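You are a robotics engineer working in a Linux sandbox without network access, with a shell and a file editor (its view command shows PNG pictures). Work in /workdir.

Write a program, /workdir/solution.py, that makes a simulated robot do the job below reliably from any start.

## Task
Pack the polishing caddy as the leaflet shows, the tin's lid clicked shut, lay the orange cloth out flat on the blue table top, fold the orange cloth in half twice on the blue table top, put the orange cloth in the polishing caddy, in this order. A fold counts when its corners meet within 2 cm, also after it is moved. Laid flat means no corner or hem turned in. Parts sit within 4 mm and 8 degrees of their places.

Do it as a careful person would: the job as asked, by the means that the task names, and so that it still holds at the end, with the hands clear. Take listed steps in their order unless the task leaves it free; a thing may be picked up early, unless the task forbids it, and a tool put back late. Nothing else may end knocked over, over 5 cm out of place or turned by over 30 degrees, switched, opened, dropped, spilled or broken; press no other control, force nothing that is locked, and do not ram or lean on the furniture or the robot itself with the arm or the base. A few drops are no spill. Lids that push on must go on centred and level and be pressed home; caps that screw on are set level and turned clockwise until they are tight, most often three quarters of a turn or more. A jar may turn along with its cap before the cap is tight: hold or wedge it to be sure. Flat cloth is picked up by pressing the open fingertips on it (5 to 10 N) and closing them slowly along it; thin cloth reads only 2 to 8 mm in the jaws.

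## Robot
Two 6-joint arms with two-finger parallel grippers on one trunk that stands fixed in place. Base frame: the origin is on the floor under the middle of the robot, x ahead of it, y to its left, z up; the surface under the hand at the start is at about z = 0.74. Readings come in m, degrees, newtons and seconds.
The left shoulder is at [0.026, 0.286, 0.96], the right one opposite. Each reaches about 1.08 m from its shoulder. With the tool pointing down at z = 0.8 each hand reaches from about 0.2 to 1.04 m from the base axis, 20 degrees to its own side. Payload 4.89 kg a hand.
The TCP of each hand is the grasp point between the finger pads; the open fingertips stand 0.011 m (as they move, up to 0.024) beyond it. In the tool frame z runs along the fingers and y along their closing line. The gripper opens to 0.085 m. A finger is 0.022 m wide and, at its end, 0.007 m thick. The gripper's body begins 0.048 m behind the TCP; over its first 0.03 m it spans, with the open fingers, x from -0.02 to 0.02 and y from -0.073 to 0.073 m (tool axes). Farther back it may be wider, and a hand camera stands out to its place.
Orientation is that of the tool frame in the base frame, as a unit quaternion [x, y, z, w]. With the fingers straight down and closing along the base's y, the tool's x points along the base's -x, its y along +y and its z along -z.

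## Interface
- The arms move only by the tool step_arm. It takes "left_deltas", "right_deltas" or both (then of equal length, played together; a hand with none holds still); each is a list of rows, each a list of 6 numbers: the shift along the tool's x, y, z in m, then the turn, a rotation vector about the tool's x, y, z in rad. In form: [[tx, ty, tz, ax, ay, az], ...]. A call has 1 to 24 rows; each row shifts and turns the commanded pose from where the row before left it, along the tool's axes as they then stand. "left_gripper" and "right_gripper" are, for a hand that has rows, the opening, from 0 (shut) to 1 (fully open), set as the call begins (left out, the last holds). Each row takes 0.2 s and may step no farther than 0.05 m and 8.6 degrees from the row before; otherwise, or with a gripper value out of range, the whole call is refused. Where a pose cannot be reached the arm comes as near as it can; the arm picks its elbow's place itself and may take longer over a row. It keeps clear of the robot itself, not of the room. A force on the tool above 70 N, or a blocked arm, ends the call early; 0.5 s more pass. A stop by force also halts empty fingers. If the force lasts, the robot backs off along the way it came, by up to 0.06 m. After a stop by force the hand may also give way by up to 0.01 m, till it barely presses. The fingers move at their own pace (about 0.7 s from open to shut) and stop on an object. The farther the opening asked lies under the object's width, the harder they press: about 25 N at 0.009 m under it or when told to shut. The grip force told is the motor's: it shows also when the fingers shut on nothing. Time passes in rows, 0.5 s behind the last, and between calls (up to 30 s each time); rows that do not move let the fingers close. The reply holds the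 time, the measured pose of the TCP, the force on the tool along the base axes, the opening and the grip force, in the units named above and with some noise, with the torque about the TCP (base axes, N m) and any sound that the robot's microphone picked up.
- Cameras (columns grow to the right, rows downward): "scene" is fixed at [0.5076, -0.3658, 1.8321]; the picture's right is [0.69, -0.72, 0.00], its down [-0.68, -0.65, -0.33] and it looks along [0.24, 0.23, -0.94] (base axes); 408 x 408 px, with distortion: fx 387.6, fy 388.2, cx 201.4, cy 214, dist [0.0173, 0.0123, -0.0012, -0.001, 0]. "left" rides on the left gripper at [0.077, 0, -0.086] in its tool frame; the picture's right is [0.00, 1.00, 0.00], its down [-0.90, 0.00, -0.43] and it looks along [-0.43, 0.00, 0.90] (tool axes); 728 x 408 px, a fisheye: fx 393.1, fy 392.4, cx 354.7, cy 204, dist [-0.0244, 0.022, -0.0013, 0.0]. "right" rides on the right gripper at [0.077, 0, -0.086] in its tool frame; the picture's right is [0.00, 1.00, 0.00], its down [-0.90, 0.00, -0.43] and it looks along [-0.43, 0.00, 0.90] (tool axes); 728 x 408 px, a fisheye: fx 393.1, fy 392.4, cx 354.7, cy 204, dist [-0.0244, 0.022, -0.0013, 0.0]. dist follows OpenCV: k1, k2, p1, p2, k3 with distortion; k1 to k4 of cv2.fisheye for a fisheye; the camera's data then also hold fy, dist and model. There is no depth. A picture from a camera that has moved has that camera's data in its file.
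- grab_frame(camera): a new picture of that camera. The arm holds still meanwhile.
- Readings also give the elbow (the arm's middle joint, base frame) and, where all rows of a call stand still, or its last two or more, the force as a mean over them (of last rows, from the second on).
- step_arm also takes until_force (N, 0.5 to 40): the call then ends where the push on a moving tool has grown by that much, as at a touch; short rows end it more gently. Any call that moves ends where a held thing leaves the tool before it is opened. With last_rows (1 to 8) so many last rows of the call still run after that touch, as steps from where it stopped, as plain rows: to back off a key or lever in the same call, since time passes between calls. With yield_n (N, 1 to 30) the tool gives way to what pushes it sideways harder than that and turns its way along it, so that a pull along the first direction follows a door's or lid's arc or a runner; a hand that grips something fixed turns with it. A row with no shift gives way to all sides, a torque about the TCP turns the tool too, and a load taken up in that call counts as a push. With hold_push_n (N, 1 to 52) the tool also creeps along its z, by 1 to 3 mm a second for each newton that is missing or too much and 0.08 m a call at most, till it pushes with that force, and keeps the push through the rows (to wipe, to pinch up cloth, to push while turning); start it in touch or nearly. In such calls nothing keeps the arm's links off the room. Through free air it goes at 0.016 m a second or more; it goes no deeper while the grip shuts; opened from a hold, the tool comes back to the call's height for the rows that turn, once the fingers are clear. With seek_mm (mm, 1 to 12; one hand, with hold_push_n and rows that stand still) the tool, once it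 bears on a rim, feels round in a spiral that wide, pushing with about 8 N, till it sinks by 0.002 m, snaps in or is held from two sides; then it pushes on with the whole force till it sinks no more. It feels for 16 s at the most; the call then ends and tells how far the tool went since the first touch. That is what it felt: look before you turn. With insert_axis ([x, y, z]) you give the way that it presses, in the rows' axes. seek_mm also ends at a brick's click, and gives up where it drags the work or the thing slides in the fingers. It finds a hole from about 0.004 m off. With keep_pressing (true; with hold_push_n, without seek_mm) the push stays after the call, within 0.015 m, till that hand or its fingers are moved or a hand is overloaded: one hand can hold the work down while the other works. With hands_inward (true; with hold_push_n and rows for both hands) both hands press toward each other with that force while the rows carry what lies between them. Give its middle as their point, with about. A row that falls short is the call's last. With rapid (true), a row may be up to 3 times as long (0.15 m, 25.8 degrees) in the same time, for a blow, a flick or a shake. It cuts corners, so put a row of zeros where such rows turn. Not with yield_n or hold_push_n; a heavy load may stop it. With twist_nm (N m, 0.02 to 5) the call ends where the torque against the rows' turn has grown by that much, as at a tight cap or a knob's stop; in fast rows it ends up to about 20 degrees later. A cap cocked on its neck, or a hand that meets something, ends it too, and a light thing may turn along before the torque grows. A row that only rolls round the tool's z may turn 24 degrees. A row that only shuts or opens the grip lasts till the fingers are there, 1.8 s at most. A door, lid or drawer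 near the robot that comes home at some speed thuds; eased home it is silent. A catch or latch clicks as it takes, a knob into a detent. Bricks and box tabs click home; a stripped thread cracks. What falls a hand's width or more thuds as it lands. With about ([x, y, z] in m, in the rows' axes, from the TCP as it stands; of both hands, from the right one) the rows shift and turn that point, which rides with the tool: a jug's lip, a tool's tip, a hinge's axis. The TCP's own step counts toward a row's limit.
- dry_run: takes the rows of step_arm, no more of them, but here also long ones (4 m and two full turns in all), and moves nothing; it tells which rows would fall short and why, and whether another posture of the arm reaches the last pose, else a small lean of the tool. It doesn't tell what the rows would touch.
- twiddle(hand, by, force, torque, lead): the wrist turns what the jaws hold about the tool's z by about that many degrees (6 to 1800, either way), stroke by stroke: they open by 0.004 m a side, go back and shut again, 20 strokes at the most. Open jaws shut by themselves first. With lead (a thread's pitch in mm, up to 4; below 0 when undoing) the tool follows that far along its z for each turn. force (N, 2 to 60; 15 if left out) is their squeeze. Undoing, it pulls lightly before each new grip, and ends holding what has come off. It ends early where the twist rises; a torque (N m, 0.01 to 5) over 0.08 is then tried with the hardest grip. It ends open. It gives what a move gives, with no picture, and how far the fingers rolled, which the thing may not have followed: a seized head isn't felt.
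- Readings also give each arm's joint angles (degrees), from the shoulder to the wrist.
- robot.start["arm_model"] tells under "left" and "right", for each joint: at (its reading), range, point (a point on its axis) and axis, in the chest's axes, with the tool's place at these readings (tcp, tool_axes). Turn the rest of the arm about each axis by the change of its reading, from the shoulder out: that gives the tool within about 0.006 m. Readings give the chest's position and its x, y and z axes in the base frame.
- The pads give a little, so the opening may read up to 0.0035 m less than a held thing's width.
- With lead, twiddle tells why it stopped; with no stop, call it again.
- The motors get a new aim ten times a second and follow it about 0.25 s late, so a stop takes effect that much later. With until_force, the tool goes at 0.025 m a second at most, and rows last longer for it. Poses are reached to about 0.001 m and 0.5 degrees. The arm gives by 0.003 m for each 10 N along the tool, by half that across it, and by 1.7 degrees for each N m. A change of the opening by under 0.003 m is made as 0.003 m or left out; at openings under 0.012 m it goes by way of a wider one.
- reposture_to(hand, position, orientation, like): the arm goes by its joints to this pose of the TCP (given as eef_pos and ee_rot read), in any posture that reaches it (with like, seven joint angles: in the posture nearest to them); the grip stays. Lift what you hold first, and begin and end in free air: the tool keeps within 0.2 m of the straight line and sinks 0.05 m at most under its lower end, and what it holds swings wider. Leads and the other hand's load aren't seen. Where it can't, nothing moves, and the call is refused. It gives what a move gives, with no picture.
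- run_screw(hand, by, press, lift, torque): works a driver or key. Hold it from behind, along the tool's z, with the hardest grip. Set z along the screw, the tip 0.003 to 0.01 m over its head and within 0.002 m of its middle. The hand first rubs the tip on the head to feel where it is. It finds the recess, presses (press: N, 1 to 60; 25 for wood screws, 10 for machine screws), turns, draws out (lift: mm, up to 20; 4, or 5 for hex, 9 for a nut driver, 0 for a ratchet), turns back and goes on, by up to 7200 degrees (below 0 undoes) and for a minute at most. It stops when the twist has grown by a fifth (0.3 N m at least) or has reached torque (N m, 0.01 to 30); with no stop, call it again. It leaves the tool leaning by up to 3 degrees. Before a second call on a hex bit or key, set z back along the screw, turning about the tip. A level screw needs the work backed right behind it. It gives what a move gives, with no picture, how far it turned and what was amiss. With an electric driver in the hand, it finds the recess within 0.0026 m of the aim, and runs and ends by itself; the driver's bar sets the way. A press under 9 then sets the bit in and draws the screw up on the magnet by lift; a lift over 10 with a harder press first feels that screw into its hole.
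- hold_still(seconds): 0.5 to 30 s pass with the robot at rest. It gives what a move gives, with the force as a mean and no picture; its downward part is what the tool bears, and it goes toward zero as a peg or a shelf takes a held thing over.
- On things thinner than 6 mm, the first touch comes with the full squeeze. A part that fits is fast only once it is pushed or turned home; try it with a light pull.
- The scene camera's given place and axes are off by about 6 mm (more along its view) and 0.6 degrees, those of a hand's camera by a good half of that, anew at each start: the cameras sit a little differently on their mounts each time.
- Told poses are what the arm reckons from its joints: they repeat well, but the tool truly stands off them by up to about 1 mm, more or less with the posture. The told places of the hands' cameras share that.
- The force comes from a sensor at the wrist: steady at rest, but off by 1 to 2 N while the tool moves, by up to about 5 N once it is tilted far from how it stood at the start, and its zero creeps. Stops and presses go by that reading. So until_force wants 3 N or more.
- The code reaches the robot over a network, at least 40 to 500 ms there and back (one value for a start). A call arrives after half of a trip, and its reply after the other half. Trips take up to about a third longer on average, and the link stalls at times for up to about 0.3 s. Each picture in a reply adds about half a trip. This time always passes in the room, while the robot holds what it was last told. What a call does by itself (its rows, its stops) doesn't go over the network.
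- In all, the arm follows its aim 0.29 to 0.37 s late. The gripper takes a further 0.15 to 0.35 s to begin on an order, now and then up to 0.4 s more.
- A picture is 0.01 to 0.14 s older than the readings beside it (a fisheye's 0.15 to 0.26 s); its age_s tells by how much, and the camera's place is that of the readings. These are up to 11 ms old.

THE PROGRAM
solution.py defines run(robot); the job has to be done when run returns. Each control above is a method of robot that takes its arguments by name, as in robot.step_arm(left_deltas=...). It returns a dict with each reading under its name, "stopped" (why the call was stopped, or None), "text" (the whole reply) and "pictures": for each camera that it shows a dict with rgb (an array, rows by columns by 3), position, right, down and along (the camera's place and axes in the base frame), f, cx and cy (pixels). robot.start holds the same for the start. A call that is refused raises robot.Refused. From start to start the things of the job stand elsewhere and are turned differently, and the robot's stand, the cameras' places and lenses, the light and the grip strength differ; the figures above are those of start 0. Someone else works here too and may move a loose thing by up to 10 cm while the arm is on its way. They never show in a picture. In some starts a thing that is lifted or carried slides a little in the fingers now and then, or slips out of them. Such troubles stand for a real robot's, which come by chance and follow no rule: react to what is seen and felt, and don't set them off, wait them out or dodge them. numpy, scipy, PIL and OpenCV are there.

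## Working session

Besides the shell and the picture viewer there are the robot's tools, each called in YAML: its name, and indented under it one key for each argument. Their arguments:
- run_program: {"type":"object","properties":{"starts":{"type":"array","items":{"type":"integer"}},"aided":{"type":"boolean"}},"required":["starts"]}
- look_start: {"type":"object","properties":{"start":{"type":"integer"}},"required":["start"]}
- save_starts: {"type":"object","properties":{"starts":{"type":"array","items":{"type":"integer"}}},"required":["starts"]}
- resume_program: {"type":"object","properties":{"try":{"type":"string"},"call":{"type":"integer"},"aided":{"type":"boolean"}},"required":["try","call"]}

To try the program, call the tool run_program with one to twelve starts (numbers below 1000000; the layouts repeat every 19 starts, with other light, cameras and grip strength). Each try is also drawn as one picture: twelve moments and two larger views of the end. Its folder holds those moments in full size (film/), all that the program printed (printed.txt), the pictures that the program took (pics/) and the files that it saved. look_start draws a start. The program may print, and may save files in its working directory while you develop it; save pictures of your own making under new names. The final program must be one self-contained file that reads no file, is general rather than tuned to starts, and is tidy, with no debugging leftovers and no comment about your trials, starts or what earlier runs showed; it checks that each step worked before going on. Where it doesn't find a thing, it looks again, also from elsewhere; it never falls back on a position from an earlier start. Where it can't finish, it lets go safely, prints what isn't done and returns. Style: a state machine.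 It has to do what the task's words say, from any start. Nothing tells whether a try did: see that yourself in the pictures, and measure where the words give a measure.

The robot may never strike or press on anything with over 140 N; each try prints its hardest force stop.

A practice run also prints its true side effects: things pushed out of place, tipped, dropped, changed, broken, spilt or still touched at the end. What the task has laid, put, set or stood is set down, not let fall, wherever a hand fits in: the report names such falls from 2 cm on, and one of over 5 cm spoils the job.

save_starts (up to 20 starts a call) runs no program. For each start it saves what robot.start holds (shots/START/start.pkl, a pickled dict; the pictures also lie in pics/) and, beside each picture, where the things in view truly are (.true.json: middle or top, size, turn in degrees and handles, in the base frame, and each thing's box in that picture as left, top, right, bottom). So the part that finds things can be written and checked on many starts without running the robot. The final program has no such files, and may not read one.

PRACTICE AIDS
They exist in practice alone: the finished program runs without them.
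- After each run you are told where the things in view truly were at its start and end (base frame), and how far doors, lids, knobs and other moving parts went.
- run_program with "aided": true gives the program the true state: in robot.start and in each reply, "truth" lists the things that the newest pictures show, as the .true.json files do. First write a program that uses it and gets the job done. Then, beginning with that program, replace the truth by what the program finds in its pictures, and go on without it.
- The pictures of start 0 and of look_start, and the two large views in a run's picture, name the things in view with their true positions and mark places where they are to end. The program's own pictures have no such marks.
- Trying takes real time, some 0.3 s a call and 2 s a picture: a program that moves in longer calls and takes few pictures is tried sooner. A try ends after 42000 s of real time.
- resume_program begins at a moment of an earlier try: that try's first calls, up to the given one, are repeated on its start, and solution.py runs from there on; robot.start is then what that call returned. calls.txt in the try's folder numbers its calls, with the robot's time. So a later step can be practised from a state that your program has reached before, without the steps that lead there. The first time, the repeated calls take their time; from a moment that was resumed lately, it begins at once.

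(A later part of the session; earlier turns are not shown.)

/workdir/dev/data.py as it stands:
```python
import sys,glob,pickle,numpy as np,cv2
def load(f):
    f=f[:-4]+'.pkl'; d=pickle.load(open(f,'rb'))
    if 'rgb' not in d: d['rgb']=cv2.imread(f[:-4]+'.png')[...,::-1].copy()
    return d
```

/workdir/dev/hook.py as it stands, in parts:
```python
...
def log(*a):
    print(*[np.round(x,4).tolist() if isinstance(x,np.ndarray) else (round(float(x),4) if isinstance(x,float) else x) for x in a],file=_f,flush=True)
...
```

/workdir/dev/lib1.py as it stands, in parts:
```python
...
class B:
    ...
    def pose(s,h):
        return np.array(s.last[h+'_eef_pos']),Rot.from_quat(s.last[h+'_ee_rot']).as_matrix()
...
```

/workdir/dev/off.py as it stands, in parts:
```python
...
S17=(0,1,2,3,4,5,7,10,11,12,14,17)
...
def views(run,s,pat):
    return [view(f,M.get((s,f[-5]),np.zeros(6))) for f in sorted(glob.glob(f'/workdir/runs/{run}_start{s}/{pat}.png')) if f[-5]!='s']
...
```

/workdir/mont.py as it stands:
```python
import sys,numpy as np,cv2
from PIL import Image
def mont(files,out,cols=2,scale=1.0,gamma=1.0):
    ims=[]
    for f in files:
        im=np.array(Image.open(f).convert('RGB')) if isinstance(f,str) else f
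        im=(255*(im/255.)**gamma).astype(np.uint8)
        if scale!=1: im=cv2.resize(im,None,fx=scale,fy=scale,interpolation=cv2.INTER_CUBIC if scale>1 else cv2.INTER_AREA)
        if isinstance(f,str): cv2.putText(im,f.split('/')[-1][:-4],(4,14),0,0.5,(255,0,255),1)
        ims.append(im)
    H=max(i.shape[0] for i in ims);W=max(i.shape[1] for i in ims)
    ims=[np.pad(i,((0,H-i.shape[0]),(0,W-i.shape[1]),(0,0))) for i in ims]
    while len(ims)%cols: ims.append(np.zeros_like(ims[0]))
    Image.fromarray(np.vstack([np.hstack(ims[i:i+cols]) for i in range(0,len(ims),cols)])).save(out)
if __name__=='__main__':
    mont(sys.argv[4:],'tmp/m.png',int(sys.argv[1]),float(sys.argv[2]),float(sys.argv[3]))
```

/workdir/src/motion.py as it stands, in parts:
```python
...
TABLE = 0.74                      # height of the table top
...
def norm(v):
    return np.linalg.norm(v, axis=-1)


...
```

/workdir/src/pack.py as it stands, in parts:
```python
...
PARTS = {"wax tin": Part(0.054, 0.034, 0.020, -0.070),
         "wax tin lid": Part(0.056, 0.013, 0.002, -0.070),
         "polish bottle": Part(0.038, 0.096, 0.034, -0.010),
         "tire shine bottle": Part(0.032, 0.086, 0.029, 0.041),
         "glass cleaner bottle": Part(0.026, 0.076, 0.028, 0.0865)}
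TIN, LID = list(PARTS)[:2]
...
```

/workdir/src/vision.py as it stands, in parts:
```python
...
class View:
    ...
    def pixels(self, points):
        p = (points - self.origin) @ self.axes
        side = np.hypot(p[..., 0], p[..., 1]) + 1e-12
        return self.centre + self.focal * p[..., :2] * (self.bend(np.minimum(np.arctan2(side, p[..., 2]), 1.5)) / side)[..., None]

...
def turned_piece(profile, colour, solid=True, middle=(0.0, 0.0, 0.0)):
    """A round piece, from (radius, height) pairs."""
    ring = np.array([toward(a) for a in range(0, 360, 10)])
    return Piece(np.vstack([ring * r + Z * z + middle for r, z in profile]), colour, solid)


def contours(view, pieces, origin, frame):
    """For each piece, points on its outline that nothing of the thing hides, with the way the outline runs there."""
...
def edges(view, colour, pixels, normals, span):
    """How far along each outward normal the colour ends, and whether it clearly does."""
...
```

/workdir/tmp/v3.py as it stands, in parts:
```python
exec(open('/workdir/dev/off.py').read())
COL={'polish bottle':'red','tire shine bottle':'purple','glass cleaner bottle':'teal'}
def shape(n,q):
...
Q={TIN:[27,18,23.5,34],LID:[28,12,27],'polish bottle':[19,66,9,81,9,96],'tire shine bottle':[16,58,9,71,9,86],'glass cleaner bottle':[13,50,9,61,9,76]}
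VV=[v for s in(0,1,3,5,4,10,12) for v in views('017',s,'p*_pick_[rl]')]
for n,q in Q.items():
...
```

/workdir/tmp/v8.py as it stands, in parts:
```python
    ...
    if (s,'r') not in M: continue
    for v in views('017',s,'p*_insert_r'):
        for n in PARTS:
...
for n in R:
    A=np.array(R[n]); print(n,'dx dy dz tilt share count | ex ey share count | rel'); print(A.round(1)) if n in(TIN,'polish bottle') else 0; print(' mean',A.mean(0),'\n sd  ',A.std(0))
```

```bash
cd /workdir && for s in 0 1 2 3 4 5 7 10 11 12 14 17; do echo "== $s"; grep -E "^(RESULT wax tin|inhand|high|lid |RESULT)|heard" runs/017_start$s/log.txt | sed -E 's/.*(pack\.[a-z]+ [0-9] \{[^}]*\}).*(heard: [a-z ]+).*/\1 \2/' | cut -c1-110 | awk '/^inhand polish/{exit} {printf "%s | ", $0}'; echo; done
```

```text
== 0
inhand wax tin [-0.0006, 0.0001, 0.0] 0 off [0.0, 0.0, 0.0] | high -0.0004 | RESULT wax tin [0.0004, 0.0001, 0.0] 0 [0.774, -0.425, 73.0] | inhand wax tin lid [0.0024, 0.0001, 0.0005] 0 off [0.0, 0.0, 0.0] | high 0.0092 | high -0.0003 [-0.0057, 0.0018] | high -0.0096 | RESULT wax tin lid [-0.0, 0.002, 0.0025] 0 [0.771, -0.427, 72.0] | 
== 1
inhand wax tin [-0.0001, 0.0, -0.0] 0 off [-0.002, -0.0, 0.0] | high 0.0157 | high -0.0033 [-0.0045, -0.0012] | RESULT wax tin [-0.0011, 0.001, 0.0] 0 [0.693, -0.378, 5.0] | inhand wax tin lid [-0.0011, -0.002, -0.0025] 0 off [0.0019, -0.0005, 0.0] | high 0.0084 | high 0.0021 [0.0018, -0.0015] | lid [0.0039, -0.004, 0.0065] 19 | RESULT wax tin lid [0.0042, -0.0054, 0.0065] 16 [0.692, -0.377, 4.0] | 
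== 2
inhand wax tin [0.0005, -0.0014, -0.001] 0 off [0.0002, -0.001, 0.0] | high 0.0155 | high -0.0039 [-0.0032, -0.0047] | RESULT wax tin [-0.0018, -0.0016, 0.0] 0 [0.621, -0.327, 48.0] | inhand wax tin lid [-0.0018, 0.0014, -0.0015] 0 off [0.0004, -0.0009, 0.0] | high 0.009 | high -0.0009 [0.0001, 0.0002] | high -0.0091 | RESULT wax tin lid [0.0002, -0.0006, 0.0025] 0 [0.621, -0.327, 48.0] | 
== 3
inhand wax tin [-0.001, -0.001, -0.001] 0 off [-0.0006, 0.0029, 0.0] | high 0.0159 | high 0.0081 [-0.0, -0.0008] | RESULT wax tin [-0.0, 0.002, 0.008] 20 [0.593, -0.404, -18.0] | inhand wax tin lid [-0.0, 0.0, -0.0005] 0 off [-0.0006, 0.0029, 0.0] | high 0.0164 | high 0.0082 [0.001, -0.0001] | lid [-0.001, 0.001, 0.0145] 3 | RESULT wax tin lid [-0.0022, -0.0015, 0.0145] 3 [0.593, -0.403, -19.0] | 
== 4
inhand wax tin [-0.0002, 0.0002, -0.001] 0 off [0.0, -0.0, 0.0] | high 0.0003 | RESULT wax tin [0.0008, 0.0002, 0.0] 0 [0.63, -0.284, 142.0] | inhand wax tin lid [-0.0012, 0.0002, -0.0005] 0 off [0.0, -0.0, 0.0] | high 0.0106 | high 0.0018 [0.0002, 0.0013] | pack.insert 6 {'hold_push_n': 48} heard: snap | high -0.0099 | RESULT wax tin lid [-0.0002, 0.0012, 0.0015] 0 [0.63, -0.284, 142.0] | 
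== 5
inhand wax tin [-0.0006, 0.0001, -0.002] 0 off [-0.0019, -0.0007, 0.0] | high 0.0164 | high 0.0003 [0.0031, 0.0011] | RESULT wax tin [0.0004, 0.0011, 0.0] 0 [0.565, -0.454, 170.0] | inhand wax tin lid [0.0004, -0.0009, 0.0005] 0 off [0.002, -0.0002, 0.0] | high 0.0101 | pack.insert 2 {'hold_push_n': 10, 'seek_mm': 5} heard: snap stopped in row  | high 0.0001 [-0.0024, 0.0019] | lid [-0.0006, 0.0011, 0.0015] 0 | RESULT wax tin lid [0.0004, 0.0011, 0.0015] 0 [0.565, -0.454, 170.0] | 
== 7
inhand wax tin [-0.0013, -0.0006, 0.001] 0 off [0.0009, -0.0005, 0.0] | high 0.0147 | high -0.0038 [-0.0051, 0.0008] | RESULT wax tin [-0.0007, 0.0028, 0.0] 0 [0.813, -0.278, 91.0] | inhand wax tin lid [-0.0007, 0.0038, -0.0015] 0 off [-0.0002, 0.001, 0.0] | high 0.0091 | pack.insert 2 {'hold_push_n': 10, 'seek_mm': 5} heard: snap stopped in row  | high -0.0018 [-0.0009, 0.0024] | high -0.0089 | RESULT wax tin lid [-0.0005, 0.0, 0.0015] 0 [0.813, -0.277, 90.0] | 
== 10
inhand wax tin [0.0014, 0.0012, 0.0] 0 off [0.0022, 0.0021, 0.0] | high 0.0154 | high -0.0036 [0.0044, 0.0034] | RESULT wax tin [0.0014, 0.0013, 0.0] 0 [0.779, -0.527, 122.0] | inhand wax tin lid [0.0004, -0.0007, 0.0005] 0 off [0.0016, -0.0025, 0.0] | high 0.0092 | high -0.0001 [-0.0033, 0.0025] | lid [-0.0006, 0.0013, 0.0025] 0 | pack.insert 6 {'hold_push_n': 48} heard: snap | RESULT wax tin lid [0.0004, 0.0013, 0.0015] 0 [0.778, -0.528, 122.0] | 
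== 11
inhand wax tin [-0.0007, 0.0006, -0.003] 0 off [-0.0, 0.0, 0.0] | high 0.0044 | RESULT wax tin [0.0003, 0.0006, 0.0] 0 [0.805, -0.268, 99.0] | 
== 12
inhand wax tin [0.0006, 0.0006, -0.002] 2 off [0.0019, -0.0005, 0.0] | high 0.019 | high 0.0038 [-0.0004, 0.0009] | RESULT wax tin [-0.0004, 0.0006, 0.0] 0 [0.691, -0.299, -76.0] | inhand wax tin lid [-0.0014, -0.0014, 0.0005] 0 off [-0.0019, -0.0008, 0.0] | high 0.0105 | high 0.0018 [0.0025, 0.0007] | lid [-0.0004, -0.0004, 0.0025] 0 | pack.insert 6 {'hold_push_n': 48} heard: snap | RESULT wax tin lid [0.0006, -0.0004, 0.0015] 0 [0.691, -0.299, -76.0] | 
== 14

== 17
inhand wax tin [-0.0004, -0.0007, 0.0] 0 off [-0.0026, 0.0014, 0.0] | high 0.0157 | high -0.0005 [0.0031, 0.0005] | RESULT wax tin [0.0006, 0.0013, 0.0] 0 [0.699, -0.494, 166.0] | inhand wax tin lid [-0.0004, -0.0017, -0.0005] 0 off [-0.0026, 0.0014, 0.0] | high 0.0102 | high 0.005 [0.0017, -0.0038] | lid [-0.0004, -0.0007, 0.0025] 0 | pack.insert 6 {'hold_push_n': 48} heard: snap | RESULT wax tin lid [0.0006, -0.0007, 0.0015] 0 [0.699, -0.495, 166.0] | 
```

```bash
cd /workdir && for s in 7 8 0 16 14 2 3 12 4 5 17 9; do python3 - $s <<'EOF'
import sys,re
L=open(f'/workdir/runs/021_start{sys.argv[1]}/log.txt').read().split('\n'); out={}
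for l in L:
    m=re.match(r'#\d+ t(\S+) (\S+) ',l)
    if m:
        w=[round(float(x)*1000,1) for x in re.findall(r' w([\d.]+)',l)]
        if min(w)<8: out.setdefault(m[2],[]).append(w)
print(sys.argv[1],*[f'{k}:{v[-1]}' for k,v in out.items() if 'press' not in k and 'swing' not in k], L[-3][:20])
EOF
done; grep -h -o "stopped in row.*" runs/02[01]_start*/log.txt | cut -c1-110 | sed -E 's/row [0-9]+//' | sort | uniq -c; grep -h "left the tool" runs/0*_start*/log.txt | grep '^#' | cut -c1-200 | tail -8; grep -c . runs/021_start7/calls.txt; tail -2 runs/021_start7/calls.txt | cut -c1-100; tail -1 runs/017_start1/calls.txt | cut -c1-100
```

```text
7 spread.pinch:[2.4, 2.4] spread._go:[2.4, 2.4] fold1.pinch:[2.9, 2.9] fold1._go:[2.9, 2.9] run.fold1:[2.9, 2.9] clamp._go:[4.8] fold2.clamp:[2.4, 2.4] fold2._go:[2.4, 2.4] carry.clamp:[4.8] carry._go:[4.1] run.carry:[4.1] end own [[0.929, -0.
8 spread.pinch:[2.3, 2.3] spread._go:[2.3, 2.3] fold1.pinch:[2.3, 2.3] fold1._go:[2.3, 2.3] run.fold1:[2.3, 2.3] clamp._go:[4.3] fold2.clamp:[2.3, 2.3] fold2._go:[2.3, 2.3] carry.clamp:[4.3] carry._go:[4.0] run.carry:[4.0] end own [[0.712, -0.
0 spread.pinch:[2.4, 2.4] spread._go:[2.4, 2.4] fold1.pinch:[2.9, 2.9] fold1._go:[2.9, 2.9] run.fold1:[2.9, 2.9] clamp._go:[4.1] fold2.clamp:[2.4, 2.4] fold2._go:[2.4, 2.9] carry.clamp:[4.1] carry._go:[4.1] run.carry:[4.1] end own [[0.909, -0.
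16 spread.pinch:[2.4, 2.4] spread._go:[2.4, 2.4] fold1.pinch:[2.8, 2.8] fold1._go:[2.8, 2.8] run.fold1:[2.8, 2.8] clamp._go:[5.2] fold2.clamp:[2.4, 2.0] fold2._go:[2.4, 2.4] carry.clamp:[5.2] carry._go:[4.8] run.carry:[4.8] end own [[0.688, -0.
14 spread.pinch:[2.5, 2.5] spread._go:[2.5, 2.5] fold1.pinch:[2.5, 2.5] fold1._go:[2.5, 2.5] run.fold1:[2.5, 2.5] clamp._go:[5.8] fold2.clamp:[2.5, 2.5] fold2._go:[2.5, 2.5] carry.clamp:[5.8] carry._go:[4.3] run.carry:[4.3] end own [[0.569, -0.
2 spread.pinch:[2.4, 2.4] spread._go:[2.4, 2.4] fold1.pinch:[2.8, 2.4] fold1._go:[2.8, 2.4] run.fold1:[2.8, 2.4] clamp._go:[2.4, 2.4] fold2.clamp:[2.4, 2.4] fold2._go:[2.4, 2.4] <run_path>.Trouble: 
3 spread.pinch:[2.4, 2.4] spread._go:[2.4, 2.4] fold1.pinch:[2.7, 2.4] fold1._go:[2.7, 2.4] run.fold1:[2.7, 2.4] clamp._go:[5.1] fold2.clamp:[2.4, 2.4] fold2._go:[2.4, 2.4] carry.clamp:[5.1] carry._go:[5.1] run.carry:[5.1] end own [[0.528, -0.
12 spread.pinch:[2.4, 2.4] spread._go:[2.4, 2.4] fold1.pinch:[2.4, 2.8] fold1._go:[2.4, 2.8] run.fold1:[2.4, 2.8] clamp._go:[4.0] fold2.clamp:[2.0, 2.4] fold2._go:[2.4, 2.4] carry.clamp:[4.0] carry._go:[4.0] run.carry:[4.0] end own [[0.557, -0.
4 spread.pinch:[2.5, 2.5] spread._go:[2.5, 2.5] fold1.pinch:[2.8, 2.5] fold1._go:[2.8, 2.5] run.fold1:[2.8, 2.5] clamp._go:[5.6] fold2.clamp:[2.5, 2.5] fold2._go:[2.5, 2.5] carry.clamp:[5.6] carry._go:[4.8] run.carry:[5.3] end own [[0.625, -0.
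5 spread.pinch:[2.3, 2.3] spread._go:[2.3, 2.3] fold1.pinch:[2.3, 2.3] fold1._go:[2.3, 2.3] run.fold1:[2.3, 2.3] clamp._go:[4.1] fold2.clamp:[2.3, 2.3] fold2._go:[2.3, 2.3] carry.clamp:[4.1] carry._go:[4.1] run.carry:[4.1] end own [[0.5, -0.32
17 spread.pinch:[2.3, 2.3] spread._go:[2.3, 2.3] fold1.pinch:[2.3, 2.3] fold1._go:[2.3, 2.3] run.fold1:[2.3, 2.3] clamp._go:[4.3] fold2.clamp:[2.3, 2.3] fold2._go:[2.3, 2.3] carry.clamp:[4.3] carry._go:[4.3] run.carry:[4.3] end own [[0.641, -0.
9 spread.pinch:[2.3, 2.3] spread._go:[2.3, 2.3] fold1.pinch:[33.3, 2.3] fold1._go:[32.8, 2.3] run.fold1:[33.3, 2.3] clamp._go:[3.9] fold2.clamp:[2.3, 2.1] fold2._go:[2.3, 1.6] carry.clamp:[3.9] carry._go:[3.6] run.carry:[3.6] end own [[0.504, -0.
     41 stopped in  (left hand): the force on the tool changed by as much as was asked; the commanded pose now li
      1 stopped in  (left hand): the force on the tool passed its limit at 155 N (the readings are from after th
      1 stopped in  (left hand): the force on the tool passed its limit at 70 N (the readings are from after the
      1 stopped in  (left hand): the force on the tool passed its limit at 84 N (the readings are from after the
      6 stopped in  (right hand): the arm was blocked (forearm on something outside); the commanded pose is now 
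    123 stopped in  (right hand): the arm was blocked (forearm on something outside); the commanded pose is now t
      8 stopped in  (right hand): the arm was blocked; the commanded pose is now the measured one
#17 t34.0 set_down.travel 11 {} l [0.8, -0.0297, 0.821] F[0.2, 0.0, 0.2] w0.0425 stopped in row 6 (left hand): the held thing left the tool; the commanded pose is now the measured one
#63 t138.3 insert.travel 19 {} r [0.6832, -0.591, 0.8606] F[0.1, -0.1, 0.2] w0.0261 stopped in row 19 (right hand): the held thing left the tool; the commanded pose is now the measured one
98
97 194.6 s step_arm
98 194.7 s grab_frame
125 250.6 s grab_frame
```

```bash
cd /workdir && grep -h -B2 -A3 "MOVED" runs/017_start*/log.txt | cut -c1-150 | head -30; python3 - <<'EOF'
exec(open('/workdir/dev/off.py').read())
import re
for d in sorted(glob.glob('runs/0*_start*')):
    P=sorted(glob.glob(d+'/p*.pkl')); last={}
    for f in P:
        try: T=pickle.load(open(f,'rb')).get('truth') or {}
        except Exception: continue
        if isinstance(T,list): T={x['name']:x for x in T if 'centre' in x}
        for n in('polishing caddy','caddy leaflet'):
            if n in T and 'centre' in T[n]:
                c=np.array([*T[n]['centre'][:2],T[n]['yaw']])
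                if n in last and norm((c-last[n][0])[:2])>0.02: print(d[5:],n,last[n][1],f.split('/')[-1],(c-last[n][0]).round(3))
                last[n]=c,f.split('/')[-1]
EOF
```

```text
007_start16 polishing caddy p01_flat_l.pkl p02_fold1_r.pkl [-0.01 -0.1   0.  ]
```

```bash
cd /workdir && grep -B2 "passed its limit" runs/02[01]_start*/log.txt | cut -c1-210; grep -h "left the tool" runs/0*_start*/calls.txt runs/01[0-5]*/log.txt 2>/dev/null| cut -c1-200 | head -8; grep -h "^lid\|^pick.*lid" runs/017_start1[147]/log.txt | cut -c1-120; tail -12 runs/017_start11/log.txt | cut -c1-160
```

```text
runs/020_start5/log.txt-9 {'dr': -0.005, 'dl': -0.001, 'lay': 45, 'f1': 4, 'at': 0.12, 'over': 0.028, 'bearing': 84, 'tilt0': 55, 'tilt1': 57, 'H': 0.07, 'depth': 0.022, 'ex': -0.003, 'ey': 0.003, 'zend': 0.016
runs/020_start5/log.txt:#1 t4.0 run.clear 24 {'left_gripper': 0.21} l [0.5828, 0.3259, 0.7959] F[-0.7, 0.0, 1.1] w0.018 stopped in row 17 (left hand): the force on the tool passed its limit at 155 N (the readin
--
runs/021_start5/log.txt-9 {'dr': -0.003, 'dl': -0.008, 'lay': (45, 38), 'zc': 0.002, 'mid': 12, 'out': 0.02, 'omega': -145, 'zc3': 0.0, 'drag': 0.05, 'f1': 4, 'at': 0.15, 'over': 0.02, 'bearing': 84, 'tilt0': 5
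runs/021_start5/log.txt:#1 t4.1 run.clear 24 {'left_gripper': 0.21} l [0.5818, 0.3251, 0.7996] F[-1.4, 0.3, 4.8] w0.018 stopped in row 17 (left hand): the force on the tool passed its limit at 84 N (the reading
--
runs/021_start9/log.txt-#1 t5.5 run.clear 24 {'left_gripper': 0.21} l [0.5743, 0.5701, 0.8253] F[0.7, 1.2, -0.4] w0.0185
runs/021_start9/log.txt-#2 t6.6 run.clear 2 {'left_gripper': 0.21} l [0.5739, 0.5697, 0.8802] F[0.1, 0.2, -0.2] w0.0185
runs/021_start9/log.txt:#3 t10.5 run.clear 24 {'left_gripper': 0.21} l [0.7516, 0.2118, 0.8024] F[0.3, 0.2, 0.7] w0.0185 stopped in row 17 (left hand): the force on the tool passed its limit at 70 N (the readin
STOP stopped in row 2 (left hand): the held thing left the tool; the commanded pose is now the measured one
STOP stopped in row 1 (right hand): the held thing left the tool; the commanded pose is now the measured one
STOP stopped in row 1 (right hand): the held thing left the tool; the commanded pose is now the measured one
STOP stopped in row 15 (right hand): the held thing left the tool; the commanded pose is now the measured one
over3 t 129.9 r [0.7258, -0.4989, 0.808] F [0.7, -0.2, 1.0] w 0.0 gf 13.7 tq [-0.03, 0.17, 0.0] err [0.0, 0.0, 0.0, 0.0, 0.0, 0.0] stopped in row 15 (right hand): the held thing left the tool; the com
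STOP stopped in row 1 (right hand): the held thing left the tool; the commanded pose is now the measured one
STOP stopped in row 1 (right hand): the held thing left the tool; the commanded pose is now the measured one
STOP stopped in row 1 (left hand): the held thing left the tool; the commanded pose is now the measured one
pick left wax tin lid [0.951, 0.423, 0.7395] (1.4722222222222223, 0, 15, 0)
pick left wax tin lid [0.886, 0.215, 0.7395] (1.4722222222222223, 0, 15, 0)
pick right wax tin lid [0.509, -0.3, 0.7395] (np.float64(2.831033644304105), 0, 15, 60)
lid [-0.0004, -0.0007, 0.0025] 0
    for n in PARTS: J.pack(n)
                    ~~~~~~^^^
  File "solution.py", line 429, in pack
    if s.pick('left',name,p,pl): s.set_down('left',name,p,pl[3]); s.moved=name
       ~~~~~~^^^^^^^^^^^^^^^^^^
  File "solution.py", line 384, in pick
    A.go({h:P},until_force=6)
    ~~~~^^^^^^^^^^^^^^^^^^^^^
  File "solution.py", line 213, in go
    raise Trouble(self.last["stopped"])
<run_path>.Trouble: stopped in row 1 (left hand): the force on the tool changed by as much as was asked; the commanded pose now lies on the row's line, as far a
```

```bash
cd /workdir && cat > tmp/v9.py <<'EOF'
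exec(open('/workdir/dev/off.py').read())
COL={'polish bottle':'red','tire shine bottle':'purple','glass cleaner bottle':'teal'}
def shape(n,q):
    q=np.array(q)/1000
    if n==TIN: return [turned_piece([(q[0],q[1]),(q[0],.016)],'gold'),turned_piece([(.0275,.016),(.0275,.033)],None),turned_piece([(q[2],q[3])],'gold',False)]
    if n==LID: return [turned_piece([(q[0],0),(q[0],q[1]),(q[2],.013)],'gold')]
    return [turned_piece([(q[0],q[6]),(q[0],q[1]),(q[2],q[3])],COL[n]),turned_piece([(q[4],q[3]),(q[4],q[5])],'white')]
Q={TIN:[27,1,23.8,31.3],LID:[28,10,26.5],'polish bottle':[19.2,68,9,80,9,94,0],'tire shine bottle':[16,59,8.5,71,9,84.5,0],'glass cleaner bottle':[13,48,7,59.5,9,74,0]}
VV=[v for s in S17 if (s,'r') in M for p in('p*_pick_[rl]','p*_insert_r','p*_set_down_l') for v in views('017',s,p)]
for n,q in Q.items():
    C=[[],[]]
    for v in VV:
        if n in v.T and v.T[n].get('tilt',0)<1:
            c=np.array(v.T[n]['centre']); p=v.pixels(c); held=abs(v.width-PARTS[n].width)<0.005 and norm(c-v.pose[:3])<.04
            if held or (abs(c[2]-TABLE-PARTS[n].height/2)<.002 and 150<p[0]<580 and 80<p[1]<300 and norm(c-v.origin)<.25): C[int(held)].append((v,c-Z*PARTS[n].height/2))
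    C=C[0][:20]+C[1][:20]
    def res(q,P0):
        P=shape(n,q); out=[]
        for v,c in C:
            for (col,p,w) in contours(v,P,c,np.eye(3)):
                px=v.pixels(c+p); a=v.pixels(c+p+1e-4*w)-px; o,g,si=edges(v,col,px,a[:,::-1]*[1,-1]/norm(a)[:,None],6); sc=norm(c+p-v.origin)/393*1000
                out.append(np.where(g,np.minimum((o*sc)**2,2.0),2.0)[si])
        return np.concatenate(out).mean()
    best=res(q,0); b0=best
    for st in(1,.5,.25,.25):
      for i in range(len(q)):
        for d in(st,-st):
          while 1:
            t=list(q); t[i]+=d; sc=res(t,0)
            if sc<best-1e-3: best,q=sc,t
            else: break
    print(n,len(C),np.round(q,2),round(b0,3),round(best,3),flush=True)
EOF
timeout 550 python3 tmp/v9.py
```

```text
wax tin 29 [27.25  2.   23.55 33.55] 0.819 0.458
wax tin lid 35 [27.5 12.5 26.5] 0.6 0.417
polish bottle 21 [19.2  69.   10.   80.    9.   94.5   1.75] 0.816 0.749
tire shine bottle 25 [16.   59.25  8.5  71.    9.25 84.5   1.  ] 0.738 0.718
glass cleaner bottle 32 [13.   49.25  6.75 59.    9.   75.    0.75] 0.744 0.718
```

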